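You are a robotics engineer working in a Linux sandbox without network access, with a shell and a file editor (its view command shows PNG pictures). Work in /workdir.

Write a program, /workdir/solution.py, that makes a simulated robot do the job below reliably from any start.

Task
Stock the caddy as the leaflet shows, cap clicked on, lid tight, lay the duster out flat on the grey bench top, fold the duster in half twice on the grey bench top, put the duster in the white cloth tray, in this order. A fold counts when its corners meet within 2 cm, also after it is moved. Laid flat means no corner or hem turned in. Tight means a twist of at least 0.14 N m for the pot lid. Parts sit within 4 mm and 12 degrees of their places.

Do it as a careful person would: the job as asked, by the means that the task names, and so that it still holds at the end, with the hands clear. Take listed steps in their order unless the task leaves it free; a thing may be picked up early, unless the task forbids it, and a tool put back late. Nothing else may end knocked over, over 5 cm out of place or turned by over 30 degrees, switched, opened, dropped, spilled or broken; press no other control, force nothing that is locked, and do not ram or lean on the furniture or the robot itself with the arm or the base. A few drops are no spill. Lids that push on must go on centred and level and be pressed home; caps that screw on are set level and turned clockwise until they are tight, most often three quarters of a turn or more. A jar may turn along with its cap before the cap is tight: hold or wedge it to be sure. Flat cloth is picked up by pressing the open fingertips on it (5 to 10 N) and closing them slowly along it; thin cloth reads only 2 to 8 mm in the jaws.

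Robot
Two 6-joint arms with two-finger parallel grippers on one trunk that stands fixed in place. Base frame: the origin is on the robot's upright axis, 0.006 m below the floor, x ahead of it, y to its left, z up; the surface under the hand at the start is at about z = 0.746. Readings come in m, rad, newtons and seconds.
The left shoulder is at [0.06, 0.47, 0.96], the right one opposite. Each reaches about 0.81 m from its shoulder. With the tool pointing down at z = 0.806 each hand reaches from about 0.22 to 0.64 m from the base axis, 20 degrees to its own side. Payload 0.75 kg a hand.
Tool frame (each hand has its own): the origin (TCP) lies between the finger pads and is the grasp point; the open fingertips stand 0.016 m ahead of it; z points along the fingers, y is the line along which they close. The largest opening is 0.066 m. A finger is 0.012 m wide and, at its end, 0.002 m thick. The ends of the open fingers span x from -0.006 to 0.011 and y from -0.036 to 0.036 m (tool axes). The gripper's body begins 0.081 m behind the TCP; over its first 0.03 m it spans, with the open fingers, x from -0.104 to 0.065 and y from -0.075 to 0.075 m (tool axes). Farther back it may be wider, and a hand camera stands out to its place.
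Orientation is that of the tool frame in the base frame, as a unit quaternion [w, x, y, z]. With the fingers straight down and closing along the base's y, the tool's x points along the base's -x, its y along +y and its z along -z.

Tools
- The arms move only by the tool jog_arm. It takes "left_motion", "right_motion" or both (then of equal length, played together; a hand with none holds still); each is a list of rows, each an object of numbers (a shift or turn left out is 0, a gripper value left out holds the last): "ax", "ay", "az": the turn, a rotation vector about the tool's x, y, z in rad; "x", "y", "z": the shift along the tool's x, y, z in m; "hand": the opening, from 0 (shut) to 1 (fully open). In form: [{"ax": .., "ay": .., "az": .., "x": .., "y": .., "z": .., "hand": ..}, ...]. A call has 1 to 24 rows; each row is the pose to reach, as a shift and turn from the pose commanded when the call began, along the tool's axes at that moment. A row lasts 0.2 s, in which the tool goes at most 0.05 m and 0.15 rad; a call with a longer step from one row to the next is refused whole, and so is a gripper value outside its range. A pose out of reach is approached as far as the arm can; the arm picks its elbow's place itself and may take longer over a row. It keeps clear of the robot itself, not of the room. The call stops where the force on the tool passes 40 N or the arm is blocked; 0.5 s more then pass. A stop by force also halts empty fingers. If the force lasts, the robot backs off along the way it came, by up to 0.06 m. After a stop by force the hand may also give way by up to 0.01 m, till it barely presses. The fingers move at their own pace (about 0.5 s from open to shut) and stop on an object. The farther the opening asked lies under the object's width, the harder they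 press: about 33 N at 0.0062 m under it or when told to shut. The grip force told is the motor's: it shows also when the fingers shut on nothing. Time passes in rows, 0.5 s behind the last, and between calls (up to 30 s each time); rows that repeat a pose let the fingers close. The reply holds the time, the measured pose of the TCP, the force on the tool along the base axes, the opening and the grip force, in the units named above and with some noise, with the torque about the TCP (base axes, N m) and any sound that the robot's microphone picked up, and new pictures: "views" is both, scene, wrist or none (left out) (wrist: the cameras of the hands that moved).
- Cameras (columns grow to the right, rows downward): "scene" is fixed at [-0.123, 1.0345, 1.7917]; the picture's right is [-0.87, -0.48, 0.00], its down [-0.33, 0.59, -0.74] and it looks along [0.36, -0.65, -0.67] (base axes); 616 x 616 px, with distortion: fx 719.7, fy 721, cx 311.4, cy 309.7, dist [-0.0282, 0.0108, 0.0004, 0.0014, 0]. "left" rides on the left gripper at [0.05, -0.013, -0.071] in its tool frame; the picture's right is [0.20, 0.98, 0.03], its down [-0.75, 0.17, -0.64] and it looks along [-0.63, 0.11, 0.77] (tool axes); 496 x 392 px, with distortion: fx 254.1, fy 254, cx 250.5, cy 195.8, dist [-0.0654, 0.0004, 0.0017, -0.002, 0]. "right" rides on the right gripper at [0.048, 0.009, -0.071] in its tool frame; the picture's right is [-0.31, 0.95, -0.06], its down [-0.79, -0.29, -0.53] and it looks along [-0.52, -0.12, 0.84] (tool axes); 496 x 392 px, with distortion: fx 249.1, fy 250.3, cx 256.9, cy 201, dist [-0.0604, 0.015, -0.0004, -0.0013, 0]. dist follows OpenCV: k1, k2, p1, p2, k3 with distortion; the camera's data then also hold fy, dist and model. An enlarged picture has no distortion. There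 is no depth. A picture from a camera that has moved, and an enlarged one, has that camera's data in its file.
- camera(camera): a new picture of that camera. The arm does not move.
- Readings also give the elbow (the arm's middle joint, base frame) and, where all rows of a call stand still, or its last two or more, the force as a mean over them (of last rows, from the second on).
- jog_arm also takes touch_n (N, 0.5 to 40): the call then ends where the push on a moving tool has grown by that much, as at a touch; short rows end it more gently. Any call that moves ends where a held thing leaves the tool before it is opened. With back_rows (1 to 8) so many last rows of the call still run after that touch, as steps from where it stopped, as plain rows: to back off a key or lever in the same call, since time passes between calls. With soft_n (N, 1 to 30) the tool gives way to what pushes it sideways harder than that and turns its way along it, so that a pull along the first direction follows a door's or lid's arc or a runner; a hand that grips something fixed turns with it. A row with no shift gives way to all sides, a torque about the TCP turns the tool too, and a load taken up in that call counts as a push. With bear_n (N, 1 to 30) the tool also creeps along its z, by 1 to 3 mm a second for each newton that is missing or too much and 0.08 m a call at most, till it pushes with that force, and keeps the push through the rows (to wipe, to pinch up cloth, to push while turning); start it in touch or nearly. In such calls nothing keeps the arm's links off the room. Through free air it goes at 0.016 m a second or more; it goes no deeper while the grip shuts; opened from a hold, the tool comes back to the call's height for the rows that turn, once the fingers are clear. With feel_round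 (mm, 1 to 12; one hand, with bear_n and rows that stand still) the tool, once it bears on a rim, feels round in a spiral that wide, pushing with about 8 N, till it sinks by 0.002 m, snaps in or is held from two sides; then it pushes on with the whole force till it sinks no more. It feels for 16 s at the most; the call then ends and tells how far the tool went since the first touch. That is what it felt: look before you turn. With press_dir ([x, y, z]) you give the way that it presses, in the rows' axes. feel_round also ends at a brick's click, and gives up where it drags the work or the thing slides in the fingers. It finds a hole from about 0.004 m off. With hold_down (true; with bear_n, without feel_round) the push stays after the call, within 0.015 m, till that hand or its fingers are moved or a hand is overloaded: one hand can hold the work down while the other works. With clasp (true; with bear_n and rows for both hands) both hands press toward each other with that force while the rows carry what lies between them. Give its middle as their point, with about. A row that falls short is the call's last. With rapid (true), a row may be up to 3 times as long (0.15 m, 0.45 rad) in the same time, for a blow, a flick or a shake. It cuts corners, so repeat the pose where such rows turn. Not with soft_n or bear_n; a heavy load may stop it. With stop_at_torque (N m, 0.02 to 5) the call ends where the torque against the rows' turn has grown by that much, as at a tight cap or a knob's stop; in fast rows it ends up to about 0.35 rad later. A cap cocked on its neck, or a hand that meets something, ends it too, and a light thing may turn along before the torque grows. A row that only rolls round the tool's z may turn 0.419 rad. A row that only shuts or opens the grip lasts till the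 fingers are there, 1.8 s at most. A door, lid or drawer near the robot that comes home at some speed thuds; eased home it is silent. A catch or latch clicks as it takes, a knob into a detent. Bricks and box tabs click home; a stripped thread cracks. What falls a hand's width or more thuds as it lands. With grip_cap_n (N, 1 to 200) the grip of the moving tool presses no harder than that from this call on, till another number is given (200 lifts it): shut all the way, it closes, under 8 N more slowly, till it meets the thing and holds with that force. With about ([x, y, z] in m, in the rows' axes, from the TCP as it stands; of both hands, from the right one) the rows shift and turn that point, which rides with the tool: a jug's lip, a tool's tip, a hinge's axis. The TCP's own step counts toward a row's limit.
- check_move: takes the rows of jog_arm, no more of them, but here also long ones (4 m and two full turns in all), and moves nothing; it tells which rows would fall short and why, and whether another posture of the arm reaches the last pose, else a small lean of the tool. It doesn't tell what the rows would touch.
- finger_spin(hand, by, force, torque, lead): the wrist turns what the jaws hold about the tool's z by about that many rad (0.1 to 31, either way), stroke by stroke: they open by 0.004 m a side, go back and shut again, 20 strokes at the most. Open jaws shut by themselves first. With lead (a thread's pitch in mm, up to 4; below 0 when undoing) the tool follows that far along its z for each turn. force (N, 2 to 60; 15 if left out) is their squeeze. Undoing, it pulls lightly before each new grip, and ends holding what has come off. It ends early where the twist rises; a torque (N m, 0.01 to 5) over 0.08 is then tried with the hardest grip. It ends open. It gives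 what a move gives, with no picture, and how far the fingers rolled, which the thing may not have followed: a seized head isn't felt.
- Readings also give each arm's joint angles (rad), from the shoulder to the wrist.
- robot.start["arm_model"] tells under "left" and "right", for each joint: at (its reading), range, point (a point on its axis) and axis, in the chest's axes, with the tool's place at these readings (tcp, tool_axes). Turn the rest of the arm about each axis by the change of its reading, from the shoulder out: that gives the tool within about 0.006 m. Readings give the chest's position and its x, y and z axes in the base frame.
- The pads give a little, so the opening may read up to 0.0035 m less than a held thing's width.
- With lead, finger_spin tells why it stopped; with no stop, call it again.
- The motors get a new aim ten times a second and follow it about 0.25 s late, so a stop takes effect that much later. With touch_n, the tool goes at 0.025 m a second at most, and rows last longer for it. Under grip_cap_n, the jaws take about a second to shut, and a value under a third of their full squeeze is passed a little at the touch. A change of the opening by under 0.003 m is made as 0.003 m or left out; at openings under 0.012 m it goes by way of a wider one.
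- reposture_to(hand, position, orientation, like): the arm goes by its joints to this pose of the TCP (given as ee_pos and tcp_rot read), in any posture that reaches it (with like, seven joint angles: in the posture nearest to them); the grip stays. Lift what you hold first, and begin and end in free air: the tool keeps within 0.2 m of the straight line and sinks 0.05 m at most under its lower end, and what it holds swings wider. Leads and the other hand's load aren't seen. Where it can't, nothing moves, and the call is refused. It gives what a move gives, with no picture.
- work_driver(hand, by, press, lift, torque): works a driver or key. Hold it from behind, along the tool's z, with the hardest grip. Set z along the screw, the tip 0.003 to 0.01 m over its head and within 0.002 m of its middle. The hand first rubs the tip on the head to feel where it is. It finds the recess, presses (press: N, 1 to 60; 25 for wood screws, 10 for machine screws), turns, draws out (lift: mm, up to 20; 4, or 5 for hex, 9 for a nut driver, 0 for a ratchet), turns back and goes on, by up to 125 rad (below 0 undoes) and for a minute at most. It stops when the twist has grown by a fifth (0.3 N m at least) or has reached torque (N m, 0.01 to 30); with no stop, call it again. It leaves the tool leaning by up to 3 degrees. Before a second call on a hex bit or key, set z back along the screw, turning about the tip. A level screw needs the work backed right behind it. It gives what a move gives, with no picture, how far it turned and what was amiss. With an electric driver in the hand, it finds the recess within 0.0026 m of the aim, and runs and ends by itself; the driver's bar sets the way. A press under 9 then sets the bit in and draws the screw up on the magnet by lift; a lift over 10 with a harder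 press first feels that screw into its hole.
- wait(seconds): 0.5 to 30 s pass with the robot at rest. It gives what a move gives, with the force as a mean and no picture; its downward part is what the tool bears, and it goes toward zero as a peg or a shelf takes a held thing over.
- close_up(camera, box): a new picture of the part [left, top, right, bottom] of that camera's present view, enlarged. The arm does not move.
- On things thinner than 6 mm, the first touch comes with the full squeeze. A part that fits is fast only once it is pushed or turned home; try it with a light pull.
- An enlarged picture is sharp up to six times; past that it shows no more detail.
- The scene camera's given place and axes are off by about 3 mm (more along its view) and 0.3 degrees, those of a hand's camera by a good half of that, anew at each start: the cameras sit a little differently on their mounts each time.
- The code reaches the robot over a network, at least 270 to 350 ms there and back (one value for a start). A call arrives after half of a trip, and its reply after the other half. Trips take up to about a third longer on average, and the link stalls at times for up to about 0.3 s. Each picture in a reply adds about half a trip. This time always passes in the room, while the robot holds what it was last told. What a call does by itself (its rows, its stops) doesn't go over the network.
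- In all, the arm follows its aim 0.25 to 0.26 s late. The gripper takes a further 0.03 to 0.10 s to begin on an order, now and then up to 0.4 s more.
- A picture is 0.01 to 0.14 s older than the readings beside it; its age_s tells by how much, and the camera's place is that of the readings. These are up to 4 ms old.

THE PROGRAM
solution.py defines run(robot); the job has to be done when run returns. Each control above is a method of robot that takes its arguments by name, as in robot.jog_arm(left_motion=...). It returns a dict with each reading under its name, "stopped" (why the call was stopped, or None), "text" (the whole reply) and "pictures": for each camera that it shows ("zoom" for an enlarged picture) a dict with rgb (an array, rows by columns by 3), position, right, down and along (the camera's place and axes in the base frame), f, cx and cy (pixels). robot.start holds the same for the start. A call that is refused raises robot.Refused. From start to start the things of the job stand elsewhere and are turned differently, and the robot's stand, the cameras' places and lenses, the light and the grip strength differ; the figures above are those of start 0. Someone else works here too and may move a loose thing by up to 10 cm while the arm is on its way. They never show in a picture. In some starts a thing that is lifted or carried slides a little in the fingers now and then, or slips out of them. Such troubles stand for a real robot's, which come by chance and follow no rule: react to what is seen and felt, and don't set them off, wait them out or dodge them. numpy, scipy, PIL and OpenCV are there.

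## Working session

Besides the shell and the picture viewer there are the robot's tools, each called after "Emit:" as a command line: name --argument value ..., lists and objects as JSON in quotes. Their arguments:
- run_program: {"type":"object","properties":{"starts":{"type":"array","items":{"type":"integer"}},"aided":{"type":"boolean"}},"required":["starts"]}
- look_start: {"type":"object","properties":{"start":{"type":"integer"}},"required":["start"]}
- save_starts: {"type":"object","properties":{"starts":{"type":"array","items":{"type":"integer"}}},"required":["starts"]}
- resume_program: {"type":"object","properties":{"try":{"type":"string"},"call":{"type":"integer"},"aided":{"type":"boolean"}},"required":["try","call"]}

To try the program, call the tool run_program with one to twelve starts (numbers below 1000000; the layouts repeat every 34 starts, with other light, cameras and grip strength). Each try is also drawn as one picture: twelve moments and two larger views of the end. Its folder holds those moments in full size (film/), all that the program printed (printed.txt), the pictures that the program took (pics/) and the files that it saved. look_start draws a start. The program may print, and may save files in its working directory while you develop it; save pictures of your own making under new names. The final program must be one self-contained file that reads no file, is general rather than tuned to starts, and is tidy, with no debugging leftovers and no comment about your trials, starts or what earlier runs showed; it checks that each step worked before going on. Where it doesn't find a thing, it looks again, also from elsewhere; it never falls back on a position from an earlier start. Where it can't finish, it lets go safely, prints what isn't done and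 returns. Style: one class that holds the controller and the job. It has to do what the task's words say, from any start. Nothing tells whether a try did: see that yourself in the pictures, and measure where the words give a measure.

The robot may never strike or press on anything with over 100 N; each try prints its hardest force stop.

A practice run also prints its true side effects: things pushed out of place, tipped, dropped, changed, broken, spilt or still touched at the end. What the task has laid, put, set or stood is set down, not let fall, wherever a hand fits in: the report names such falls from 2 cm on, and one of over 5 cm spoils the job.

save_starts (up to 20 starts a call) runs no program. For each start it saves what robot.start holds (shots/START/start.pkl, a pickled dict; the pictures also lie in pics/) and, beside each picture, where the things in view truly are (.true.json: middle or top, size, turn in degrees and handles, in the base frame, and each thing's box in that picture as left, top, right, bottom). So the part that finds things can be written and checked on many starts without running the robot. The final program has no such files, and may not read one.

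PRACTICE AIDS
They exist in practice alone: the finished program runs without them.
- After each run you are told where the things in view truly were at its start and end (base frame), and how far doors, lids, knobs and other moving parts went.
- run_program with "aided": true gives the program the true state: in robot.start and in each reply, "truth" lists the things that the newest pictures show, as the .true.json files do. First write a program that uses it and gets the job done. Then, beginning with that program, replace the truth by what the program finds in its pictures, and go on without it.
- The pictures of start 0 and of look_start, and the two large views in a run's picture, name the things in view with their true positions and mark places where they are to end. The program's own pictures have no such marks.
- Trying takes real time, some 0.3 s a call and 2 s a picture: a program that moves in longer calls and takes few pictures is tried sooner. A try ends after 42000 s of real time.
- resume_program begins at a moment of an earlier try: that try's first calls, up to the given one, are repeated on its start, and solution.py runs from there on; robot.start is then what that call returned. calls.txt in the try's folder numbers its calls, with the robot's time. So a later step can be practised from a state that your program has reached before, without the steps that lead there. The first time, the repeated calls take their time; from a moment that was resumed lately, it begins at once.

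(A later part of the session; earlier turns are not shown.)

```bash
cd /workdir && sed -n 520,921p src/70_cloth.py
```

```text
    # ------------------------------------------------------------ folding

    def lies_square(self, rim, folds):
        """Whether a rim is that of the duster with so many folds, with no corner or side dented by more than its ripples."""
        box, (least, most, dent) = rim_box(rim), FOLDED[folds]
        sides, ripples = length(np.roll(box, -1, 0) - box).reshape(2, 2), 0.0 if folds else 0.004 * ramp(self.hangs, 5, 12)
        return (((least < sides + ripples) & (sides < most)).all()
                and length(even_ring(box)[:, None] - rim).min(1).max() < dent + ripples / 2)

    @staticmethod
    def frame_of(rim, way):
        """The middle of an oblong rim, with x along the sides that are nearest to a way."""
        box = rim_box(rim)
        sides = np.roll(box, -1, 0) - box
        along = max(unit(sides - np.roll(sides, 2, 0)), key=lambda side: side @ way)
        return pose(about_z(bearing(along)), box.mean(0))

    def corners_of(self, rim, side):
        """The corners at the near (-1) or far (1) end of an oblong rim, as frames whose x leads away from the robot."""
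        axes, box = self.frame_of(rim, EX)[:3, :3], rim_box(rim)
        return {hand: pose(axes, box[(box @ axes @ [side, -SENSE[hand], 0]).argmax()]) for hand in HANDS}

    def track(self, corners):
        """Where the duster's far corners have got to."""
        area = np.vstack([carry(corner, box_corners((0.24, 0.14, 0))) for corner in corners.values()])
        views, found = [self.look("scene", area), *map(self.look, HANDS)], {}
        for hand, corner in corners.items():
            def pattern(x, y):
                out, far = np.maximum(x, -SENSE[hand] * y), np.maximum(np.abs(x), np.abs(y))
                return -np.clip(out / 0.001, -1, 1) * (np.abs(out) < 0.009) * (far < 0.045)

            grid = level_grid(carry(corner, 0.002 * UP), 0.09, 0.001)
            score, frame = match_pattern(self.cloth_chart(views, grid), grid, pattern, 0.05, bearing(corner[:, 0]) + np.arange(-3, 4) * 0.07,
                                         length(grid - corner[:3, 3]) < 0.04)[0]
            found[hand] = shifted(corner, flat((frame - corner)[:3, 3]) * (score > 0.7))
            self.note('cloth track', hand, score, frame[:2, 3] * 1000, (frame - corner)[:2, 3] * 1000, self.own())  #D
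        return found

    def side_hold(self, hand, corner, stop, steeper):
        """The pose of fingertips at a stop beside a corner, if the hand points down by so much more."""
        (along, inward, height, width, slant, slope, angle), sense = stop, SENSE[hand]
        way = heading(sense * (np.pi / 2 - slant))
        rotation = (about_y(angle) @ turn(0.85 * np.cos(angle) * np.cross(UP, way))
                    @ np.column_stack([sense * np.cross(UP, way), sense * UP, way]))
        rotation = turn((slope + steeper + np.arcsin(rotation[2, 2])) * unit(np.cross(UP, rotation[:, 2]))) @ rotation
        spot = [along, sense * (inward + 0.01 * steeper * ramp(angle, 0, 0.8)), height]
        tips = corner @ pose(rotation, spot) @ pose(np.eye(3), np.sign(np.cos(angle)) * sense * width / 2 * EY)
        overturned = wrap(self.postures({hand: tips})[hand][5] - 2.89)
        return tips @ pose(about_z(-sense * overturned * (0 < overturned < 1.2)), 0)

    def side_room(self, hand, corner, stop):
        """How much room a hand has at a stop beside a corner, and how much steeper it has to be for that."""
        options = []
        for steeper in np.arange(6) * 0.1:
            q = self.postures({hand: self.side_hold(hand, corner, stop, steeper)})[hand]
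            options.append((min(self.clearance(hand, q, round(stop[3], 3), ("duster", "bench")), joint_room(q) + 0.12), steeper))
            if options[-1][0] > 0.009:
                break
        return max(options)

    def side_path(self, corners, stops):
        """The stances of hands that go through some stops beside their corners and keep clear of the other things."""
        paths = [[self.side_hold(hand, corner, stop, steeper) for stop, steeper in
                  zip(stops, ndimage.maximum_filter1d([self.side_room(hand, corner, stop)[1] for stop in stops], 3))]
                 for hand, corner in corners.items()]
        return [dict(zip(corners, poses)) for poses in zip(*paths)]

    def side_stroke(self, corners, stops):
        """Open or shut the hands as they go through some stops."""
        stops = np.vstack([stops, stops[-1]])
        self.press(self.side_path(corners, stops), stops[:, 3], 0.0)

    def arc(self):
        """The stops of hands that turn the duster's near end over for its next fold."""
        half, (slant, drawn, _) = DUSTER_SIZE[self.folds] / 2, FOLDS[self.folds]
        return np.array([(max(half - (half - END_INSET) * np.cos(angle) - drawn, END_INSET), ENTRY[-1, 1],
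                          0.003 + 0.002 * (1 + self.folds) * angle + (half - END_INSET) * (0.81 * sine + 0.2 * sine ** 4),
                          0.0, slant, 0.83 + (slant - 0.5) * sine ** 2, min(angle, 0.97 * np.pi))
                         for angle in np.linspace(0, np.pi, 13) for sine in [np.sin(angle)]])

    def can_fold(self, corners, most=0.5):
        """Whether both hands have room to fold the duster by some near corners, being steeper by so much at most."""
        return all(room > 0.004 and steeper <= most for stop in [*self.arc()[-1] + LEAVING[3:], *ENTRY, *self.arc()]
                   for hand, corner in corners.items() for room, steeper in [self.side_room(hand, corner, stop)])

    def folding_place(self, start):
        """The place nearest to a start where the duster lies ready for its next fold and leaves both hands room."""
        size, options = np.array([DUSTER_SIZE[self.folds], DUSTER_SIZE[1 - self.folds] / (1 + self.folds), 0]), []
        for x, y, yaw in itertools.product(np.arange(0.385 + 0.02 * self.folds, 0.52, 0.015),
                                           np.arange(-7, 8) * 0.0125 * (1 + self.folds), np.arange(-3, 4) * 0.15):
            frame = pose(about_z(yaw), [x, y, self.level])
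            rim = carry(frame, even_ring(box_corners(size)[:4], 0.034))
            room = min(self.bench_margin(rim).min() + 0.012,
                       *(distance_to(name, place, rim).min() for name, place in self.place.items() if name != "duster"))
            reach = max(length(flat(carry(frame, size * [0.5, -0.5 * SENSE[hand], 0]) - SHOULDER[hand])) for hand in HANDS)
            if room > 0.006:
                cost = (0.8 + 2.2 * self.folds) * reach + length(frame[:3, 3] - start) + 0.1 * abs(yaw)
                options.append((5 * min(room, 0.03) - cost, frame))
        options.sort(key=lambda option: -option[0])
        for (doubt, most), (_, frame) in itertools.product(((0.02, 0.15), (0.01, 0.35), (0.0, 0.5)), options[:150]):
            if self.can_fold({hand: frame @ pose(np.eye(3), (size / 2 + doubt * EY) * [-1, -SENSE[hand], 0]) for hand in HANDS}, most):
                self.note('folding place', most, frame[:2, 3], bearing(frame[:, 0]))  #D
                return frame
        raise RuntimeError("there is no room for the next fold")

    def swivel(self, rim):
        """Slide and turn the duster with both hands, as far toward the place for its next fold as they allow."""
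        frame = self.frame_of(rim, self.place["duster"][:3, 0] if self.folds else max(np.diff(rim_box(rim), axis=0), key=length))
        goal = self.folding_place(frame[:3, 3])
        if not self.folds:
            goal = goal @ pose(about_z(np.copysign(np.pi / 2, frame[:3, 0] @ goal[:3, 1])), 0)
        for part, apart in itertools.product((1.0, 0.6, 0.3), (0.11, 0.09)):
            end = pose(between(frame, goal, part)[:3, :3], goal[:3, 3])
            moves, way = [between(frame, end, half) @ inverse(frame) for half in (0.5, 1.0)], np.sign(frame[1, 0] + goal[1, 0]) * EX
            pair = self.pair_up({hand: self.stances(hand, carry(frame, -apart * SENSE[hand] * way), ANY_WAY, moves) for hand in HANDS})
            if pair:
                self.note('SWIVEL', part, apart)  #D
                self.take_aim(pair[1], rim)
                self.place["duster"] = end
                return self.rub(pair[1], frame, end, 0.03, 3.0)
        raise RuntimeError("the duster is out of reach")

    def raise_rucks(self, stances, corners, slack):
        """Push up a ruck in each side of the duster; the fingertips stay on it."""
        outward = {hand: -corners[hand][:3, 0] for hand in stances}
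        self.touch_down(self.raised(stances, 0.0, outward, OPENING / 2), OPENING)
        self.stroke(stances, OPENING - slack * np.r_[0, 0, np.linspace(0, 1, 5), 1], 4.5, outward)

    def find_ruck(self, hand, corner):
        """Where the duster's side stands highest off the bench: how far from a corner, how far inward and how high."""
        along, heights = np.arange(0.04, 0.17, 0.0005), np.arange(-0.015, 0.035, 0.0005)
        view, grid = self.look(hand), carry(corner, along[:, None, None] * EX + np.outer(heights, UP))
        lit = sample(tint(view, "cloth") * view["hsv"][..., 1:].prod(2), project(view, grid))
        cloth = lit > 0.2 * lit.max()
        if cloth.any(1).mean() < 0.5:
            raise RuntimeError("the duster is not where it was")
        along, edge = along[cloth.any(1)], heights[cloth.argmax(1)][cloth.any(1)]
        foot = np.max([slope * along + np.percentile(edge - slope * along, 5) for slope in np.linspace(-0.2, 0.2, 21)], 0)
        room = ndimage.gaussian_filter1d(ndimage.minimum_filter1d(edge - foot, 13), 4)
        best, eye = (room * (np.abs(along - 0.1) < 0.04)).argmax(), carry(inverse(corner), view["eye"])
        im = (sample(view['image'], project(view, grid)) * 150).clip(0, 255).astype(np.uint8)[cloth.any(1)]; im[range(len(along)), ((foot + room + .015) / .0005).astype(int).clip(0, 99)] = (0, 0, 255); im[best, ::4] = (255, 0, 0); cv2.imwrite(f'fit_{self.n:03d}_ruck.jpg', cv2.resize(im.transpose(1, 0, 2)[::-1, :, ::-1], None, fx=2, fy=2))  #D
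        self.note('   ruck', hand, along[best], foot[best], room[best], self.own())  #D
        return along[best], foot[best] * abs(eye[1]) / (eye[2] - foot[best]), room[best]

    def finger_covered(self, hand):
        """Whether cloth lies on the tip of a hand's lower finger."""
        spots = [(0.002, -SENSE[hand] * self.width(hand) / 2, -back) for back in np.arange(0.0, 0.009, 0.001)]
        view = self.look(hand)
        self.note('   covered', hand, sample(tint(view, "cloth"), project(view, carry(self.tips(hand), spots)))); self.draw(view, lambda eye: [(np.array(spots),)], self.tips(hand), 'tip')  #D
        return sample(tint(view, "cloth"), project(view, carry(self.tips(hand), spots))).mean() > 0.5

    def enter_ruck(self, hand, stance, corner):
        """Take a hand off the ruck that it has raised and put a finger under it; a ruck that is too low is raised more."""
        for again in range(4):
            if again:
                self.hover_over(self.raised({hand: stance}, 0.06), OPENING, True)
                self.raise_rucks({hand: stance}, {hand: corner}, 0.018 + 0.004 * again)
            self.sweep([self.raised({hand: self.tips(hand)}, 0.05)], 0.015, touching=False)
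            outlook = self.side_path({hand: corner}, ENTRY[:2])
            self.hover_over(outlook[0], ENTRY[0, 3], True)
            self.sweep(outlook[1:], 0.012, touching=False)
            along, inward, height = self.find_ruck(hand, corner)
            if height > 0.004:
                entry = self.side_path({hand: corner}, ENTRY[2:-1] + [along - ENTRY[2, 0], inward] @ np.eye(2, 7))
                for stop in entry[:3]:
                    self.sweep([stop], 0.012, touching=False)
                    self.note('   near', (self.tips(hand) - stop[hand])[:3, 3] * 1000, self.force(hand))  #D
                self.sweep(entry[3:], 0.006)
                if self.finger_covered(hand):
                    return True
                self.sweep(entry[-2::-1], 0.012)
        return False

    def take_side(self, hand, corner):
        """Slide the finger that is under the duster's side to a corner, and shut the hand if it gets there.

        Gives the corner as it has come to lie and how far it stands out beyond the fingers.
        """
        for left in (1, 0):
            self.sweep(self.side_path({hand: corner}, ENTRY[-1:]), 0.008)
            end = self.overhang(hand, corner)
            self.note('   slid', hand, end, self.own())  #D
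            if end < END_INSET + 0.008 or not left:
                break
            corner = corner @ pose(np.eye(3), max(END_INSET - end, -0.025) * EX)
        if end < END_INSET + 0.016:
            self.side_stroke({hand: corner}, np.linspace(ENTRY[-1], self.arc()[0], 8))
        return corner, end

    def holds_layers(self, hand):
        """Whether a hand holds every layer of the duster: after the first fold, more than it held for that one."""
        if not self.holds_cloth(hand):
            return False
        width = np.mean([self.width(hand)] + [self.call("wait", seconds=0.5)[hand + "_grip_width"] for _ in range(3)])
        self.note('   layers', hand, width)  #D
        if not self.folds:
            self.ply = min(self.ply, max(width, 0.0016))
        return not self.folds or width > self.ply + 0.0003 - 0.0001 * self.pulls

    def take_sides(self, rim):
        """Take the duster's near corners from the sides, one hand after the other, so that one always holds it in place.

        Gives how each hand's own camera sees the duster shifted, the corners and how far they stand out; or None.
        """
        corners, near, ends = self.corners_of(rim, -1), {}, {}
        middle = between(*corners.values(), 0.5)

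        def keeps_to_its_half(hand, tips):
            return (SENSE[hand] * carry(inverse(middle) @ tips, hand_points(OPENING) - TIPS)[:, 1]).max() < -0.008

        pair = self.pair_up({hand: [option for option in self.stances(hand, carry(corner, [0.13, 0.014 * SENSE[hand], 0]), corner[:3, 0])
                                    if keeps_to_its_half(hand, option[1][0])] for hand, corner in corners.items()})
        if not pair:
            raise RuntimeError("the duster's sides are out of reach")
        stances = self.take_aim(pair[1], rim)
        aims = {hand: tips @ inverse(pair[1][hand]) for hand, tips in stances.items()}
        self.raise_rucks(stances, corners, 0.022 - 0.004 * self.folds)
        for hand in HANDS:
            if self.enter_ruck(hand, stances[hand], aims[hand] @ corners[hand]):
                near[hand], ends[hand] = self.take_side(hand, aims[hand] @ corners[hand])
            if not self.holds_layers(hand):
                self.pulls += 1
                for other, corner in near.items():
                    self.leave_sides({other: corner}, self.arc()[0] + self.width(other) * np.eye(7)[3])
                self.note('NO GRIP', hand)  #D
                return self.sweep([self.raised({other: self.tips(other) for other in HANDS}, 0.05)], touching=False)
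        return aims, near, ends

    def leave_sides(self, corners, stop):
        """Open the hands at a stop and draw them out to the sides."""
        self.side_stroke(corners, stop + LEAVING[:3])
        self.sweep(self.side_path(corners, stop + LEAVING[3:]), 0.012, touching=False)

    def overhang(self, hand, corner):
        """How far the duster's end stands out beyond the finger that is under it near a corner."""
        finger = flat(carry(self.tips(hand), -SENSE[hand] * self.width(hand) / 2 * EY)) + (self.level + 0.005) * UP
        beyond = np.arange(0.08, 0.0, -0.001)
        grid = carry(pose(corner[:3, :3], finger), np.outer(np.arange(0, 0.022, 0.002), SENSE[hand] * EY) - beyond[:, None, None] * EX)
        covered = np.median(self.cloth_chart([self.look(hand)], grid), 1) > 0.3
        return beyond[covered.argmax()] if covered.any() else 0.0

    def fold(self, rim):
        """Take the duster's near end from both sides and turn it over onto the far end."""
        arc, grips = self.arc(), self.take_sides(rim)
        if not grips:
            return
        aims, near, ends = grips
        for hand in HANDS: self.note('GRIP', hand, self.width(hand), ends[hand], self.in_tool(hand))  #D
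        for done, lifted in ((0, 2), (2, 6)):
            self.sweep(self.side_path(near, arc[done + 1:lifted + 1]), 0.014)
            if not all(map(self.holds_cloth, HANDS)):
                self.note('NO HOLD', lifted)  #D
                self.sweep(self.side_path(near, arc[lifted - 1::-1]), 0.014)
                return self.leave_sides(near, arc[0])
        _, drawn, offset = FOLDS[self.folds]
        far = {hand: aims[hand] @ corner @ pose(np.eye(3), offset - (arc[-1, 0] + ends[hand]) * EX)
               for hand, corner in self.track(self.corners_of(rim - 0.8 * drawn * near["left"][:3, 0], 1)).items()}
        self.place["duster"] = between(*far.values(), 0.5) @ pose(about_z(-np.pi / (2 - self.folds)), (0.75 * DUSTER_SIZE[self.folds] - drawn) * EX)
        self.folds, self.pulls = self.folds + 1, 0
        self.sweep(self.side_path(far, arc[7:]), 0.013)
        self.snap('down', self.place["duster"][:3, 3], (0.3, 0.38, 0.1)); self.note('steeper', [[round(self.side_room(h, far[h], s)[1] * 10) for s in arc] for h in HANDS])  #D
        self.leave_sides(far, arc[-1])

    def fold_duster(self):
        """Lay the duster out flat and fold it twice; each look at it tells what is to be done next."""
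        for _ in range(30):
            rim = self.see_duster()
            self.mark('seen')  #D
            folds = next((folds for folds in range(self.folds + 1) if self.lies_square(rim, folds)), None)
            if folds is None:
                self.spread(rim)
                continue
            self.folds, near = folds, self.corners_of(rim, -1)
            if folds == 2:
                return
            if (length((near["left"] - near["right"])[:, 3]) < 0.31) == folds and self.can_fold(near):
                self.fold(rim)
            else:
                self.swivel(rim)
        raise RuntimeError("the duster is not folded")

    # ------------------------------------------------------------ putting away

    def find_tray(self):
        """Take the tray's place and turn from above; gives the hand's view of it, or None if it is too far."""
        for _ in range(3):
            if "tray" not in self.place:
                self.locate("tray")
            guess = self.place["tray"][:3, 3]
            hand = self.nearer_hand(guess)
            if not self.hover(hand, guess, 0.39):
                return None
            view = self.look(hand)
            score, self.place["tray"] = match_tray(view, guess)
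            self.note('tray', score, self.miss('tray', self.place["tray"])); self.draw(view, outline_of("tray"), self.place["tray"], 'tray')  #D
            if score < 0.3:
                self.refute("tray")
            elif length(self.place["tray"][:3, 3] - guess) < 0.05:
                return view
        raise RuntimeError("the tray was not found")

    def shove(self, rim, hand, goal):
        """Slide and turn the folded duster with one hand, as far toward a pose as the arm allows."""
        frame = self.frame_of(rim, self.place["duster"][:3, 0])
        step = six_of(inverse(frame) @ goal)
        for part in (1.0, 0.6, 0.3, 0.0):
            goal = frame @ nudge(step * [0, 0, part, 1, 1, 0])
            moves = [between(frame, goal, part) @ inverse(frame) for part in (0.5, 1.0)]
            for _, path in self.stances(hand, frame[:3, 3], ANY_WAY, moves):
                stances = {hand: path[0]}
                self.take_aim(stances, rim)
                self.place["duster"] = goal
                return self.rub(stances, frame, goal, 0.06, 3.0)
        raise RuntimeError("the duster is out of reach")

    def pat(self, rim):
        """Press on the corners of the folded duster's open end, where the top layer tends to curl up."""
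        frame = self.frame_of(rim, self.place["duster"][:3, 0])
        for corner in sorted(rim_box(rim), key=lambda corner: corner @ frame[:3, 0])[:2]:
            options = [(merit, {hand: path[0]}) for hand in HANDS
                       for merit, path in self.stances(hand, corner + 0.018 * unit(frame[:3, 3] - corner), ANY_WAY, width=0.016)[:1]]
            if options:
                self.rub(self.take_aim(max(options, key=lambda option: option[0])[1], rim), frame, frame, 0.012, 5.0)

    def towpath(self, nose, via):
        """The poses of the folded duster's nose as it is towed by way of a place into the middle of the tray."""
        middle = self.place["tray"][:3, 3]
        way = unit(middle - via)
        for _ in range(3):
            stops = np.array([nose[:3, 3], carry(nose, 0.04 * EX), via, middle + 0.077 * way])
            gone = np.r_[0, np.cumsum(length(np.diff(stops, axis=0)))]
            spots = np.transpose([np.interp(np.linspace(0, gone[-1], 40), gone, column) for column in stops.T])
            poses = [nose]
            for spot in spots[1:]:
                way = unit(spot - carry(poses[-1], -0.09 * EX))
                poses.append(pose(about_z(bearing(way)), spot))
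        return poses

    def tow_duster(self, rim, hand):
        """Take the folded duster by its last crease and draw it over the rim into the tray."""
        tray, frame = self.place["tray"], self.frame_of(rim, self.place["duster"][:3, 0])
        nose = frame @ pose(np.eye(3), (DUSTER_SIZE[1] / 4 - 0.036) * EX)
        vias = tray[:3, 3] + np.vstack([far * heading(np.arange(48) * np.pi / 24) for far in (0.06, 0.1, 0.15, 0.2)])
        paths = [self.towpath(nose, via) for via in vias
                 if length(flat(via - SHOULDER[hand])) < 0.72 and unit(tray[:3, 3] - via) @ unit(via - nose[:3, 3]) > -0.2]
        for path in sorted(paths, key=lambda path: abs(path[-1][:3, 0] @ tray[:3, 1]) + 30 * length(path[20][:3, 3] - path[19][:3, 3])):
            gone = np.arange(40) * length(path[20][:3, 3] - path[19][:3, 3])
            heights = np.minimum(0.016 + 0.7 * gone, np.interp(gone[::-1], (0.0, 0.012, 0.025, 0.045), (0.008, 0.045, 0.07, 0.09)))
            moves = [shifted(stop, height * UP) @ inverse(nose) for stop, height in zip(path, heights)]
            options = self.stances(hand, nose[:3, 3], nose[:3, 0], [shifted(stop, 0.04 * UP) @ inverse(nose) for stop in path[3::4]])
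            if options:
                break
        else:
            raise RuntimeError("the tray is out of reach")
        self.note('tow', path[-1][:3, 0] @ tray[:3, 1], [p[:2, 3] for p in path[::13]], 'lean', np.arccos(-options[0][1][0][2, 2]))  #D
        tips = shifted(self.take_aim({hand: options[0][1][0]}, rim)[hand], 0.005 * UP)
        self.pinch({hand: pose(turn(0.1 * nose[:3, 1]) @ tips[:3, :3], tips[:3, 3])}, 0.048, 3.0, {hand: nose[:3, 0]})
        self.snap('gripped', frame[:3, 3], (0.3, 0.2, 0.04))  #D
        self.place["duster"] = pose(path[-1][:3, :3], tray[:3, 3])
        self.sweep([{hand: move @ tips} for move in moves], 0.016)
        self.play({hand: [self.aim[hand]] * 3}, {hand: 0.03})
        self.sweep([self.raised({hand: self.tips(hand)}, 0.08)], touching=False)

    def see_in_tray(self):
        """The duster's rim as a hand's camera sees it from above, if its middle is in the tray."""
        view, middle = self.find_tray(), self.place["tray"][:3, 3] + TRAY_FLOOR * UP
        if view is None:
            raise RuntimeError("the tray is out of reach")
        grid = level_grid(middle + 0.008 * UP, 0.24, 0.0015)
        rim = rim_of(np.maximum(self.cloth_chart([view], grid), 0), grid - 0.004 * UP)
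        if rim is not None: self.cloth_note([view], rim)  #D
        return rim if rim is not None and length(rim.mean(0) - middle) < 0.08 else None

    def put_away(self):
        """Turn the folded duster's last crease toward the tray, tow it in, slide it clear of the walls and pat it down."""
        self.find_tray()
        hand, tray = self.nearer_hand(self.place["tray"][:3, 3]), self.place["tray"]
        start = carry(self.site, [-0.01, -0.06 * SENSE[hand], 0])
        entry = min(carry(tray, [0.12 * EX, -0.12 * EX]), key=lambda end: length(end - start))
        start, patted = pose(about_z(bearing(entry - start)), start), self.mishaps > 1
        for attempt in range(9):
            rim = self.see_in_tray() if length(self.place["duster"][:3, 3] - tray[:3, 3]) < 0.1 else None
            if rim is not None:
                tray = self.place["tray"]
                self.note('in tray', outside_box(*carry(inverse(tray), rim).T[:2], TRAY_SIZE).max())  #D
                if outside_box(*carry(inverse(tray), rim).T[:2], TRAY_SIZE).max() > (0.0 if self.mishaps or attempt > 4 else -0.005):
                    self.shove(rim, hand, tray @ pose(about_z(np.pi * (tray[:3, 0] @ self.place["duster"][:3, 0] < 0)), 0))
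                elif patted:
                    return
                else:
                    self.pat(rim)
                    patted = True
                continue
            rim = self.see_duster()
            miss = six_of(inverse(start) @ self.frame_of(rim, self.place["duster"][:3, 0]))
            if abs(miss[2]) > 0.3 or length(miss[3:]) > 0.04:
                self.shove(rim, hand, start)
                continue
            if not self.mishaps:
                self.pat(rim)
            self.tow_duster(rim, hand)
        raise RuntimeError("the duster is not in the tray")
```

```bash
cd /workdir && cat src/90_job.py; cat tmp/y4.py; cat tmp/y5.py; cat dev/harness.py
```

```text
    # ------------------------------------------------------------ the job

    def recover(self):
        """After a mishap: note what the hands have lost, and raise them."""
        self.call("wait", seconds=1.0)
        if self.site is not None:
            self.shed_duster()
        for hand in HANDS:
            if self.held[hand] and not self.holds(hand, self.held[hand][0]):
                name, spot = self.held[hand][0], flat(self.load_pose(hand)[:3, 3])
                self.held[hand], self.lost[name] = None, spot + self.level * UP
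                if name != "cap" and length(spot - flat(self.seat(name)[:3, 3])) < 0.02:
                    self.seated.append(name)
            if not self.held[hand]:
                self.set_jaws(hand, self.width(hand) + 0.012)
            tool = self.tool(hand)
            tips = carry(tool, TIPS)
            if tips[2] < self.level + 0.15:
                raised = self.within_reach(hand, tool[:3, :3], flat(tips) + (self.level + 0.17) * UP)
                if self.tips(OTHER[hand])[2, 3] > self.level + 0.19:
                    self.make_room(hand, [self.posture(hand, raised)])
                self.slide(hand, raised)
        if "caddy" in self.lost:
            self.refind_caddy()
            del self.lost["caddy"]

    def achieve(self, step, tries):
        """Do a step, again if something goes wrong."""
        for self.mishaps in range(tries):
            try:
                if self.mishaps:
                    self.recover()
                return step()
            except (RuntimeError, self.robot.Refused) as error:
                self.note('FAILED', getattr(step, '__name__', None) or step.args, error)  #D
                trouble = error
        raise RuntimeError(trouble)

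    def prepare(self):
        """Find the things and calibrate the arms."""
        self.find_caddy()
        self.find_bench()
        self.survey(STANDING, self.bench[:3, 3], 1)
        for hand in (OTHER[self.stocker], self.stocker):
            self.travel(OTHER[hand], self.resting_posture(OTHER[hand], away_from=self.caddy_corners() + 0.2 * UP))
            if not self.calibrate(hand):
                raise RuntimeError(f"the {hand} hand's camera doesn't see the caddy")
        if self.refind_caddy() > 0.004:
            raise RuntimeError("the caddy was moved")
        self.find_bench(HANDS)
        missing = [name for name in STANDING if name not in self.place]
        if missing:
            self.survey(missing, self.place["caddy"][:3, 3] / 2 + self.bench[:3, 3] / 2 - 0.1 * EX, 8)

    def locate(self, name):
        """Find a thing whose place is not known."""
        bars = [bar for bar in BARS if bar not in self.seated]
        if name not in BARS:
            self.survey([name], self.lost.get(name, self.bench[:3, 3]), 9 + 5 * self.mishaps)
        elif name in self.lost:
            self.find_bars(bars, self.lost.pop(name))
        else:
            if "rest" not in self.place:
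                self.locate("rest")
            near = self.place["rest"][:3, 3]
            if not self.find_bars(bars, near) and name not in self.place:
                self.place = {thing: frame for thing, frame in self.place.items() if thing not in bars}
                self.refute("rest")
            elif name not in self.place and self.mishaps:
                self.find_bars([name], near + 0.13 * heading(2.4 * self.mishaps))
        if name not in self.place:
            raise RuntimeError(f"the {name} was not found")

    def stock(self, name):
        hand, helper = self.stocker, OTHER[self.stocker]
        for _ in range(8):
            if name in self.seated:
                return self.check_seat(name)
            if self.held[hand]:
                self.fit_in(hand)
            elif self.held[helper]:
                (self.hand_over if name in BARS else self.put_aside)(helper)
            elif name in self.place:
                if not any(self.best_placing(hand, (name, grip_of(GRIP_AT[name], lean)), self.seat(name), ("caddy", SEATS[name][0]))
                           for lean in LEANS[:-1]):
                    self.draw_near(name)
                (self.fetch_bar if name in BARS else self.fetch)(name)
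            else:
                self.locate(name)
        raise RuntimeError(f"the {name} is not in its place")

    def withdraw(self):
        """Set down what the hands still hold and take them clear of the work."""
        self.recover()
        for hand in HANDS:
            if self.held[hand]:
                self.put_aside(hand)
        self.park(np.vstack([self.extent(name) for name in self.place] or [self.level * UP]))

    def steps(self):
        """The job's steps in their order: what is to be done, the method for it and its number of tries."""
        yield "find the things", self.prepare, 4
        for name in SEATS:
            yield f"put the {name} in its place", functools.partial(self.stock, name), 14
            if name == "lid":
                yield "tighten the lid", self.tighten_lid, 4
        yield "make room for the duster", self.clear_site, 4
        yield "lay out and fold the duster", self.fold_duster, 12
        yield "put the duster in the tray", self.put_away, 5
        yield "put the caddy back", self.return_caddy, 2

    def work(self):
        steps = list(self.steps())
        try:
            while steps:
                self.achieve(*steps[0][1:])
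                self.mark({13: 'cal', 7: 'tight', 4: 'stocked', 3: 'site', 2: 'folded', 1: 'away', 0: 'end'}.get(len(steps) - 1, 'part'))  #D
                del steps[0]
        except Exception as error:
            self.note(traceback.format_exc())  #D
            print(f"Stopped: {error}. Not done: {'; '.join(step[0] for step in steps)}.")
        try:
            self.achieve(self.withdraw, 3)
        except RuntimeError as error:
            print(f"The hands are not clear: {error}.")


def run(robot):
    Job(robot).work()
def experiment(j):
    V['limit']=5000
    if j.seated:
        S=list(j.steps());j.steps=lambda:S[-3 if j.site is not None else -4:]
        j.mark=lambda n,m=j.mark:(j.__dict__.pop('steps',0),j.__dict__.pop('mark',0),m(n))
    j.work()
MARKS=('117_',)
def experiment(j):
    V['limit']=2700
    if j.seated:
        S=list(j.steps());j.steps=lambda:S[-3 if j.site is not None else -4:]
        j.mark=lambda n,m=j.mark:(j.__dict__.pop('steps',0),j.__dict__.pop('mark',0),m(n))
    j.work()
import pickle, time, os, traceback
np.set_printoptions(suppress=True, linewidth=220, precision=2)
TRUE = dict(caddy='care caddy', can='spray can', pot='grease pot', oil='oil bottle', brush='wire brush', rod='brass rod', stone='polishing stone', cap='can cap', lid='pot lid', duster='duster', tray='white cloth tray', rest='tool rest', bench='grey bench top', leaflet='leaflet')
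V = {}
class Dev(Job):
    def __init__(self, robot, state=None):
        self.log = []; self.n = 0; self.truth = {t['name']: t for t in robot.start.get('truth', [])}; self.t0 = time.time()
        if state is None: Job.__init__(self, robot)
        else:
            self.__dict__.update(pickle.load(open(state, 'rb'))); self.robot = robot; self.now.update(robot.start); self.__dict__.setdefault('going', {h: np.zeros(6) for h in HANDS}); self.__dict__.setdefault('lost', {}); self.__dict__.setdefault('refuted', []); self.__dict__.setdefault('folds', 0); self.clicked = False; self.__dict__.setdefault('pulls', 0); self.__dict__.setdefault('ply', 0.0018); self.__dict__.setdefault('turned_over', False); self.__dict__.setdefault('hangs', 0); self.__dict__.setdefault('repeats', 0); self.__dict__.setdefault('smoothed', []); self.__dict__.setdefault('random', np.random.default_rng(0)); self.stocker = 'left'; self.__dict__.setdefault('mishaps', 0); self.__dict__.setdefault('lid_turn', 0); self.__dict__.setdefault('caddy_home', self.place['caddy']); self.grey = {(c, z): self.grey.get((c, z), self.grey.get(c)).copy() for c in self.wide for z in (False, True)}
    def call(self, control, **k):
        t = time.time(); aim = {h: self.aim[h].copy() for h in HANDS}
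        r = Job.call(self, control, **k); self.n += 1
        self.truth.update({t['name']: t for t in r.get('truth', [])})
        e = dict(n=self.n, control=control, args=k, reply={a: b for a, b in r.items() if a != 'pictures'}, real=time.time() - t, aim=aim, tool={h: self.tool(h) for h in HANDS}, q=dict(self.q))
        if 'camera' in k: e['frame'] = self.camera_frame(k['camera']); e['grey'] = self.grey[k['camera'], control == 'close_up'].copy()
        self.log.append(e)
        extra = [l for l in r['text'].split('\n') if not l.startswith(('time', 'left_', 'right_', 'chest', 'left joints', 'right joints', 'stops so far', 'stopped in')) and 'stops so far' not in l and 'of its own' not in l and l.strip() not in ('', 'taken')]
        if extra or r['stopped']: self.note('   >>', control, r['stopped'], '|', ' / '.join(extra))
        return r
    def note(self, *a):
        with open('notes.txt', 'a') as f: print(f"[{self.n} {self.now.get('time')}]", *[round(float(x), 4) if isinstance(x, (float, np.floating)) else x for x in a], file=f)
    def mark(self, name):
        d = {k: v for k, v in self.__dict__.items() if k not in ('robot', 'log', 't0')}; d['now'] = {k: v for k, v in self.now.items() if k != 'pictures'}
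        pickle.dump(d, open(f'state_{self.n}_{name}.pkl', 'wb')); self.note('MARK', name, 'real', round(time.time() - self.t0), 'cpu', round(time.process_time()))
        V['looks'] = V.get('looks', 999) - (name == 'seen')
        if not V['looks']: raise KeyError('enough')
        if name == 'seen' and not self.folds and time.time() - self.t0 > V.get('limit', 1e9): raise KeyError('time')
    def true(self, name):
        t = self.truth.get(TRUE[name]) or self.truth.get('cloth tray' if name == 'tray' else '')
        return t
    def adopt_truth(self, names=('can','pot','oil','cap','lid','tray','rest','leaflet')):
        c = self.true('caddy'); self.off = self.place['caddy'][:3, 3] - (np.array(c['centre']) - [0, 0, .015])
        for n in names:
            t = self.truth.get('cloth tray') if n == 'tray' else self.true(n)
            if t is None: continue
            p = np.array(t['centre']) + self.off; p[2] = self.level; R = about_z(np.radians(t.get('yaw', 0)))
            if n == 'leaflet': p = p - R @ [0, .085, 0]
            self.place[n] = pose(R, p)
    def to_true(self):
        c = self.caddy0; return pose(about_z(np.radians(c[0]['yaw'])), np.array(c[0]['centre']) - [0, 0, .015]) @ inverse(c[1])
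    def miss(self, name, frame):
        if not hasattr(self, 'caddy0'): self.caddy0 = (self.true('caddy'), self.place['caddy'])
        t = self.truth.get('cloth tray') if name == 'tray' else self.true(name)
        if not t or not self.caddy0[0]: return ''
        c = np.array(t['centre']); mine = carry(self.to_true(), self.extent(name, frame).mean(0))
        return 'vs truth', ((mine - c) * 1000).round(1).tolist(), t.get('yaw'), t.get('tilt')
    def draw(self, view, outline, frame, tag):
        im = (view['image'] * 150).clip(0, 255).astype(np.uint8)[..., ::-1].copy()
        for o, f in zip(*((outline, frame) if isinstance(outline, list) else ([outline], [frame]))):
            for e in o(carry(inverse(f), view['eye'])):
                for p in project(view, carry(f, e[0])): cv2.circle(im, tuple(int(v) for v in np.clip(p, -9, 9999) + .5), 1, (255, 0, 255), -1)
        cv2.imwrite(f'fit_{self.n:03d}_{len(os.listdir(".")):03d}_{tag}.jpg', im)
    def cloth_note(self, views, rim, tag='cloth'):
        d = self.true('duster'); c = np.r_[(rim.min(0) + rim.max(0))[:2] / 2, self.level]; H = .26; cell = .0013
        g = level_grid(c, H, cell)[::-1, ::-1].transpose(1, 0, 2); ims = [sample(v['image'], project(v, g)) for v in views]; im = (np.where((g[..., 1:2] > c[1]), ims[0], ims[-1]) * 150).clip(0, 255).astype(np.uint8)[..., ::-1].copy()
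        P = lambda p: (int((H - p[1] + c[1]) / cell + .5), int((H - p[0] + c[0]) / cell + .5))
        for p in rim[::4]: im[min(P(p)[1], len(im) - 1), min(P(p)[0], len(im) - 1)] = (255, 0, 255)
        for t, b, a, s in rim_corners(rim): cv2.putText(im, f'{s:.1f}', P(t - .012 * (a + b)), 0, .35, (255, 255, 255))
        box = rim_box(rim); own = []
        if d:
            own = carry(inverse(self.to_true()), np.array(d['own_corners']))
            for i, p in enumerate(own): cv2.circle(im, P(p), 2, (255, 0, 0), -1); cv2.putText(im, str(i), P(p), 0, .4, (255, 0, 0))
            own = ((own - self.level * UP) * 1000).round().astype(int).tolist()
        cv2.putText(im, f'{os.getcwd()[-11:]} {self.n} {d and d.get("lies_open")}', (3, 14), 0, .45, (255, 255, 255))
        cv2.imwrite(f'fit_{self.n:03d}_{tag}.jpg', im)
        self.note(tag, 'area', round(ring_area(rim) / .0972, 3), 'sides', (length(np.roll(box, -1, 0) - box) * 1000).round(), 'dent', round(1000 * length(even_ring(box)[:, None] - rim).min(1).max()), '|', d and (d.get('lies_open'), round(1000 * (d['top_z'] - self.caddy0[0]['centre'][2] + .015))), own, own and d['lies_open'] < .6 and ('GAP', [int(length(np.array(own[a]) - own[b])) for a, b in ((0, 3), (1, 2), (0, 1), (2, 3), (0, 2), (1, 3))]) or '')
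    def own(self):
        d = self.true('duster')
        return d and ((carry(inverse(self.to_true()), np.array(d['own_corners'])) - self.level * UP) * 1000).round().astype(int).tolist()
    def in_tool(self, h):
        o = self.own()
        if o: p = carry(inverse(self.tips(h)), np.array(o) / 1000 + self.level * UP); return (p[length(p) < .08] * 1000).round().astype(int).tolist()
    def snap(self, tag, p, s=(.11, .11, .04)):
        if V.get('snap', 1): self.look('scene', p + box_corners(s)); self.note('   SNAP', tag, self.own(), [self.width(h) for h in HANDS], [int((self.tips(h)[2, 3] - self.level) * 1e3) for h in HANDS])
    def peek(self, h, *a):
        p, q = (carry(self.tool(k), hand_points(round(self.width(k), 3))) for k in HANDS)
        if V.get('snap', 1): self.look(h)
        self.note('   SNAP' if V.get('snap', 1) else '   peek', h, self.own(), self.width(h), round(length(p[:, None] - q).min() * 1000), self.force(h), *a)
    def done(self): pickle.dump(self.log, open('log.pkl', 'wb'))
def find_state(robot):
    import glob
    if not robot.start.get('time'): return None
    best = []
    for f in glob.glob('/workdir/runs/*/state_*.pkl'):
        if not any(k in f for k in globals().get('MARKS', ('stocked',))): continue
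        now = pickle.load(open(f, 'rb'))['now']
        best.append((abs(now['time'] - robot.start['time']) * .002 + sum(length(np.array(now[h + '_ee_pos']) - robot.start[h + '_ee_pos']) for h in HANDS), -os.path.getmtime(f), f))
    open('notes.txt', 'a').write(f'STATE {min(best)}\n')
    return min(best)[2]
def run(robot):
    job = Dev(robot, globals().get('STATE') or find_state(robot))
    try: experiment(job)
    except Exception: job.note(traceback.format_exc()); print(traceback.format_exc()[-200:])
    finally: job.done()
def next_variant():
    L = open('/workdir/tmp/queue.txt').read().strip().split('\n'); open('/workdir/tmp/queue.txt', 'w').write('\n'.join(L[1:] + L[:1]))
    open('notes.txt', 'a').write('VARIANT ' + L[0] + '\n'); return eval('dict(' + L[0] + ')')
def at_call(j, run, n):
    j.n = n
    for h in HANDS: j.q[h] = j.read_joints(h)
    j.aim = [e for e in pickle.load(open(f'/workdir/runs/{run}/log.pkl', 'rb')) if e['n'] == n + 1][0]['aim']
```

```bash
cd /workdir && export PYTHONPATH=$PYTHONPATH:. && python dev/show.py rim_box rim_corners rim_of ring_depth even_ring && grep -n "FOLDED\|^FOLDS\|^WHIPS\|^SWING\|^ALOFT\|^LAYING\|^ENTRY\|^LEAVING\|END_INSET =" -A3 src/10_head.py | head -80
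```

```text
def rim_box(rim):
    """The four-sided figure whose sides run along most of a rim, anticlockwise, a long side first."""
    box = np.c_[cv2.boxPoints(cv2.minAreaRect(rim[:, :2].astype(np.float32))), np.full(4, rim[0, 2])]
    box = box[::1 if ring_area(box) > 0 else -1]
    nearest = segment_gap(rim[:, None], box, np.roll(box, -1, 0)).argmin(1)
    lines = []
    for side in range(4):
        points = np.vstack([rim[nearest == side], box[side], box[(side + 1) % 4]])
        dx, dy, x, y = cv2.fitLine(1000 * points[:, :2].astype(np.float32), cv2.DIST_HUBER, 0, 0.01, 0.001).ravel()
        lines.append([dy, -dx, (dx * y - dy * x) / 1000])
    meets = np.cross(np.roll(lines, 1, 0), lines)
    box[:, :2] = meets[:, :2] / meets[:, 2:]
    return np.roll(box, int(length(box[1] - box[0]) < length(box[2] - box[1])), 0)
def rim_corners(rim):
    """The corners of a cloth's rim: tip, the ways of the rim before and after it, how square it is."""
    def spot(offset):
        return np.roll(rim, -offset, 0)

    def opening(before, after):
        return np.arctan2(np.cross(after, before)[:, 2], (after * before).sum(1)) % (2 * np.pi)

    sharp = opening(spot(-9) - rim, spot(9) - rim) + opening(spot(-20) - rim, spot(20) - rim)
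    before, after = unit(spot(-32) - spot(-4)), unit(spot(32) - spot(4))
    crooked = np.max([length(np.cross(spot(way * offset) - spot(way * 4), side))
                      for way, side in ((-1, before), (1, after)) for offset in range(0, 32, 4)], 0)
    square = np.exp(-((opening(before, after) - np.pi / 2) / 0.35) ** 2 - (crooked / 0.007) ** 2)
    tips = np.flatnonzero((sharp == ndimage.minimum_filter1d(sharp, 25, mode="wrap")) & (sharp < 5.2))
    return [(rim[i], before[i], after[i], square[i]) for i in tips]
def rim_of(share, grid):
    """The rim of the largest patch in a map of a level grid, if it is large enough for the duster."""
    mask = (cv2.GaussianBlur(share, (0, 0), 1) > 0.5).astype(np.uint8)
    mask = cv2.morphologyEx(cv2.morphologyEx(mask, cv2.MORPH_CLOSE, np.ones((5, 5))), cv2.MORPH_OPEN, np.ones((3, 3)))
    contour = max(cv2.findContours(mask, cv2.RETR_EXTERNAL, cv2.CHAIN_APPROX_NONE)[0], key=cv2.contourArea, default=None)
    if contour is None or cv2.contourArea(contour) < 3000:
        return None
    return even_ring(ndimage.gaussian_filter1d(grid[contour[:, 0, 1], contour[:, 0, 0]], 1, axis=0, mode="wrap"))
def ring_depth(ring, points):
    """How far points lie inside a closed line."""
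    return np.array([cv2.pointPolygonTest(ring[:, :2].astype(np.float32), point[:2].tolist(), True) for point in points])
def even_ring(ring, step=0.002):
    """A closed line, anticlockwise and with its points at even steps."""
    ring = np.vstack([ring, ring[:1]])[::1 if ring_area(ring) > 0 else -1]
    run = np.r_[0, np.cumsum(length(np.diff(ring, axis=0)))]
    return np.stack([np.interp(np.arange(0, run[-1], step), run, column) for column in ring.T], -1)
43:HEM_INSET, END_INSET = 0.03, 0.02
44-ANY_WAY = np.array([[np.cos(angle), np.sin(angle), 0.0] for angle in np.arange(6) * np.pi / 6])
45-# Swings that set the hanging duster down: the hands' lead over the landing place, and their height less the duster's.
46-# The gentle one spreads it; the sharp ones also throw out a corner that is tucked under.
47:SWING = [(-0.086, -0.002), (-0.026, -0.002), (0.034, -0.002), (-0.002, -0.029), (-0.038, -0.057), (-0.064, -0.093),
48-         (-0.082, -0.115), (-0.094, -0.129)]
49:WHIPS = [[(-0.15, 0.0), (-0.075, -0.005), (-0.013, -0.003), (-0.092, -0.034), (-0.087, -0.105), (-0.115, -0.14)],
50-         [(-0.19, 0.0), (-0.1, 0.0), (0.0, 0.0), (-0.075, -0.06), (-0.11, -0.13), (-0.13, -0.16)],
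51-         [(-0.16, 0.0), (-0.08, 0.0), (0.0, 0.0), (-0.07, -0.02), (-0.13, -0.12), (-0.16, -0.18)]]
52-# The hands' way down to a hem's place: how far back, how high, how much the duster hangs, the twist.
53:ALOFT = (0.16, 0.36, 1.0, -0.15)
54:LAYING = [(0.14, 0.13, 1.0), (0.09, 0.08, 0.85, 0.18), (0.025, 0.055, 0.5, 0.18), (0.002, 0.028, 0.1, 0.25)]
55-# The stops of a hand that comes from the duster's side: the place of its lower fingertip (from a corner along that side,
56-# inward and up), its opening, how far it points ahead and down, and how far it has turned over.
57:ENTRY = np.array([(*spot, 0.05, -0.3, 0.68, 0.0) for spot in [
58-    (0.12, -0.027, 0.033), (0.12, -0.027, 0.012), (0.105, -0.027, 0.005), (0.105, -0.016, 0.004), (0.105, -0.006, 0.004),
59-    (0.105, 0.013, 0.004), (0.08, 0.023, 0.004), (END_INSET, 0.019, 0.003)]])
60:LEAVING = np.array([(0.0, 0.0, 0.0, 0.0), (0.0, 0.0, 0.0, 0.014), (0.0, 0.0, 0.0, 0.024), (0.0, -0.02, 0.01, 0.024),
61-                    (0.0, -0.04, 0.06, 0.024)]) @ np.eye(4, 7)
62-# For each fold: how far the hands point ahead, how far they draw the duster in as they lift it, and where they lay its
63-# end from the other one, to allow for the way that the layers creep when they are carried.
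64:FOLDS = [(0.05, 0.05, np.array([-0.0035, -0.002, 0.0])), (-0.15, 0.075, np.array([0.006, 0.002, 0.0]))]
65-# The duster's rim with no, one and two folds: its least and most length and width, and its deepest dent.
66:FOLDED = [((0.346, 0.2675), (0.374, 0.292), 0.0112), ((0.338, 0.118), (0.37, 0.147), 0.018), ((0.16, 0.122), (0.19, 0.156), 0.018)]
67-REST_SIZE = (0.08, 0.13, 0.012)
68-REST_PLATE, REST_RAIL, RAIL_AT = (0.08, 0.13, 0.004), (0.008, 0.13, 0.012), 0.028
69-LEAFLET_WIDTH = 0.42
```

```bash
cd /workdir && export PYTHONPATH=$PYTHONPATH:. && python tmp/seq.py '140_*' | cut -c1-400; python tmp/gap2.py '140_*' | cut -c1-250
```

```text
140_start148 >379:27/286 p>388:43/245 p>397:55/228 nL>423:94/35 rSf>448:98/14 sw>458:97/12 fLf>486:96/8 >537:51/267 sw>548:51/267 >614:26/437 >619:26/437 >629:26/437 >654:26/440 >668:26/439
140_start149 >396:26/296 p>405:45/267 p>414:55/262 nS>445:89/96 nLf>469:99/5* >519:51/270 sw>529:51/270 >579:26/439 >584:26/439 >594:26/439 >619:26/438 >633:26/438
140_start150 >755:24/286 p>764:39/257 p>773:48/263 p>782:54/272 nS>805:75/106 nSf>828:80/111 lSf>861:97/62 nSf>891:94/72 lLf>921:94/58 nLf>951:96/56 rSf>986:98/32 nSf>1015:96/48 rLf>1045:98/33 fLf>1086:95/57 nSf>1117:93/74 nLf>1146:95/65 nLf>1180:99/11 >1231:52/263 sw>1241:51/263 >1300:25/436 >1305:25/436 >1315:26/431 >1340:27/433 >1354:27/434
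140_start151 >474:30/280 p>483:43/210 p>492:56/208 nL>521:98/8* >572:51/267 sw>582:51/267 >643:26/437 >648:26/437 >657:26/438 >666:27/438 >691:27/439 >699:27/439 >713:27/439
140_start152 >520:30/296 p>529:60/167 p>538:73/160 nL>565:96/32 fLf>590:98/6* >650:51/268 sw>660:50/268 >711:25/442 >716:25/442 >725:26/443 >734:26/443 >759:26/441 >773:26/440
140_start153 >373:28/279 p>382:47/226 p>391:54/227 nL>430:96/35 >498:51/257 sw>508:51/258 >568:26/437 >573:26/437 >582:26/438 >591:26/438 >616:26/438 >630:26/439
140_start154 >424:29/267 p>433:44/192 p>442:55/194 nL>468:89/74 nLf>492:96/57 rSf>524:95/71 p>533:92/76 p>542:91/80 rLf>572:87/83 rSf>608:97/46 rLf>638:98/39 nLf>667:97/72 nLf>696:97/68 nLf>730:97/72 rSf>769:88/105 p>778:86/113 p>787:84/125 p>796:88/116 lSf>839:88/98 nLf>868:97/75 fSf>903:89/128 nSf>938:93/97 p>947:90/105 nSf>981:86/138 p>990:92/113 nSf>1024:80/173 p>1033:91/120 p>1042:88/128 fLf>
140_start156 >426:25/298 p>435:41/247 p>444:60/233 nL>470:96/25 fLf>500:99/6* >560:51/266 sw>571:51/267 >621:26/443 >626:26/443 >636:26/444 >661:26/442 >675:26/442
140_start157 >391:27/291 p>400:48/276 p>409:54/277 nL>438:94/59 fLf>468:99/4* >518:51/268 sw>529:51/267 >579:26/441 >584:26/441 >594:26/441 >619:27/441 >633:27/441
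140_start158 >396:28/247 p>405:48/242 p>414:59/242 nL>441:99/4* >507:50/257 sw>517:51/259 >567:26/436 >572:26/436 >581:26/436 >590:27/435 >615:26/433 >623:27/438 >637:27/439
140_start178 
140_start180 >371:28/292 p>380:39/210 p>389:53/222 nL>416:97/23 >466:50/269 sw>476:50/267 >526:26/444 >531:26/444 >541:26/443 >566:26/439 >580:26/439
140_start148    0, -5, 3   7, -3, 4   5, -3,16  2D   8 3D  18 |   1, -4, 2   5, -1, 5  -9,  5, 9  2D  16 3D  17
140_start149   -1, -2, 2   0,  0, 7   4, -4,11  2D   7 3D  14 |   0, -3, 2   4, -2, 7  -4, -1,13  2D   9 3D  14
140_start150    0, 10, 4   0,  8, 7 -12, 17,13  2D  22 3D  25 |  -4,  7, 1  -9, 10, 8 -11, 15, 8  2D  19 3D  21
140_start151    0,  0, 5  -7,  1, 6  -9,  0, 9  2D   9 3D  13 |  -2,  0, 3  -4,  0, 5 -19,  6, 7  2D  21 3D  22
140_start152    2, -1, 0   2, -1, 2   5, -2,11  2D   6 3D  13 |   3, -1, 1   5, -1, 3  -2, -2,10  2D   8 3D  10
140_start153   -7, -4, 7   0, -2,10   0, -4,14  2D   9 3D  16 |  -2, -2, 4   4, -3, 6  -8,  2, 7  2D  14 3D  14
140_start156    3, -4, 0   1, -2, 1   5, -2,12  2D   6 3D  14 |   2, -3, 1   4, -1, 2  -4,  2,10  2D   9 3D  13
140_start157    1, -1, 0   3,  3, 1   2,  3, 6  2D   6 3D   8 |   0, -2, 1   4,  0, 1  -7,  5, 6  2D  13 3D  14
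140_start158    1, -4, 1  -5,  6, 4   0,  3, 6  2D  13 3D  14 |   3, -3, 1   0,  4, 6  -8,  5, 8  2D  15 3D  17
140_start180    1, -3, 0   1,  0, 1   9,-11,10  2D  15 3D  19 |   1, -2, 1   6, -2, 2  -5,  1,11  2D  13 3D  16
[[-0.1, -1.9, 2.7], [0.4, 0.7, 5.0], [0.9, -0.4, 11.5]] [[3.0, 4.6, 2.2], [4.0, 3.8, 2.8], [6.5, 7.3, 3.2]]
[[0.4, -1.7, 1.7], [2.1, 0.4, 4.5], [-8.2, 4.2, 8.9]] [[2.6, 3.3, 1.0], [5.0, 3.8, 2.2], [4.7, 4.7, 2.0]]
[[0.5, 0.1, -1.0], [1.8, -0.3, -0.5], [-9.1, 4.6, -2.6]] [[2.4, 1.5, 1.4], [4.4, 1.6, 1.6], [4.2, 4.3, 3.3]]
```

```bash
cd /workdir && export PYTHONPATH=$PYTHONPATH:. && cp -r src src_bak_141 && grep -n "^def rim_corners" src/*.py && python - <<'E'
from dev.ed import *
put('70_cloth.py','lies_square','''    def lies_square(self, rim, folds):
        """Whether a rim is that of the duster with so many folds, with no side dented or corner blunted beyond its ripples."""
        box, (least, most, dent) = rim_box(rim), FOLDED[folds]
        sides, ripples = length(np.roll(box, -1, 0) - box).reshape(2, 2), 0.0 if folds else 0.004 * ramp(self.hangs, 5, 12)
        return (((least < sides + ripples) & (sides < most)).all()
                and length(even_ring(box)[:, None] - rim).min(1).max() < dent + ripples / 2
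                and (folds > 0 or bluntness(rim, box) < 0.0284 + ripples / 2))
''')
sub('20_vision.py','def rim_corners(rim):','''def bluntness(rim, box):
    """How wide a rim is just behind its tip, at the corner of its box where it is widest."""
    ways = unit(unit(box - np.roll(box, 1, 0)) + unit(box - np.roll(box, -1, 0)))
    return max(np.ptp(rim[rim @ way > (rim @ way).max() - 0.006] @ np.cross(UP, way)) for way in ways)


def rim_corners(rim):''',1)
E
python build.py - && python - <<'E'
from dev.util import *
D=pickle.load(open('tmp/flat.pkl','rb'));j=Dev.__new__(Dev)
n=0
for run,k,rim,own,h in D:
    j.hangs=h
    b=bluntness(rim,rim_box(rim))
    n+=bool(j.lies_square(rim,0))
    if b>.026: print(run,k,h,round(b*1e3,1),j.lies_square(rim,0))
print(n,len(D))
E
```

```text
src/20_vision.py:440:def rim_corners(rim):
UNKNOWN in_tool
unused: {'work'} set()
117_start81 433 1 31.5 False
117_start81 591 5 32.9 False
117_start81 618 5 32.4 False
117_start81 643 6 32.8 False
117_start93 671 4 36.0 False
126_start103 477 1 28.3 False
133_start139 553 4 35.8 False
133_start139 643 7 39.3 False
140_start150 1045 9 28.5 False
140_start153 430 1 34.0 False
140_start154 608 5 32.9 False
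57 101
```

```bash
cd /workdir && export PYTHONPATH=$PYTHONPATH:. && ls runs/140_start154/fit_*cloth* | wc -l && python tmp/show.py 6 300 $(ls runs/140_start154/fit_*cloth* | sort -t_ -k3 -n | sed -n 3,32p)
```

```text
35
```

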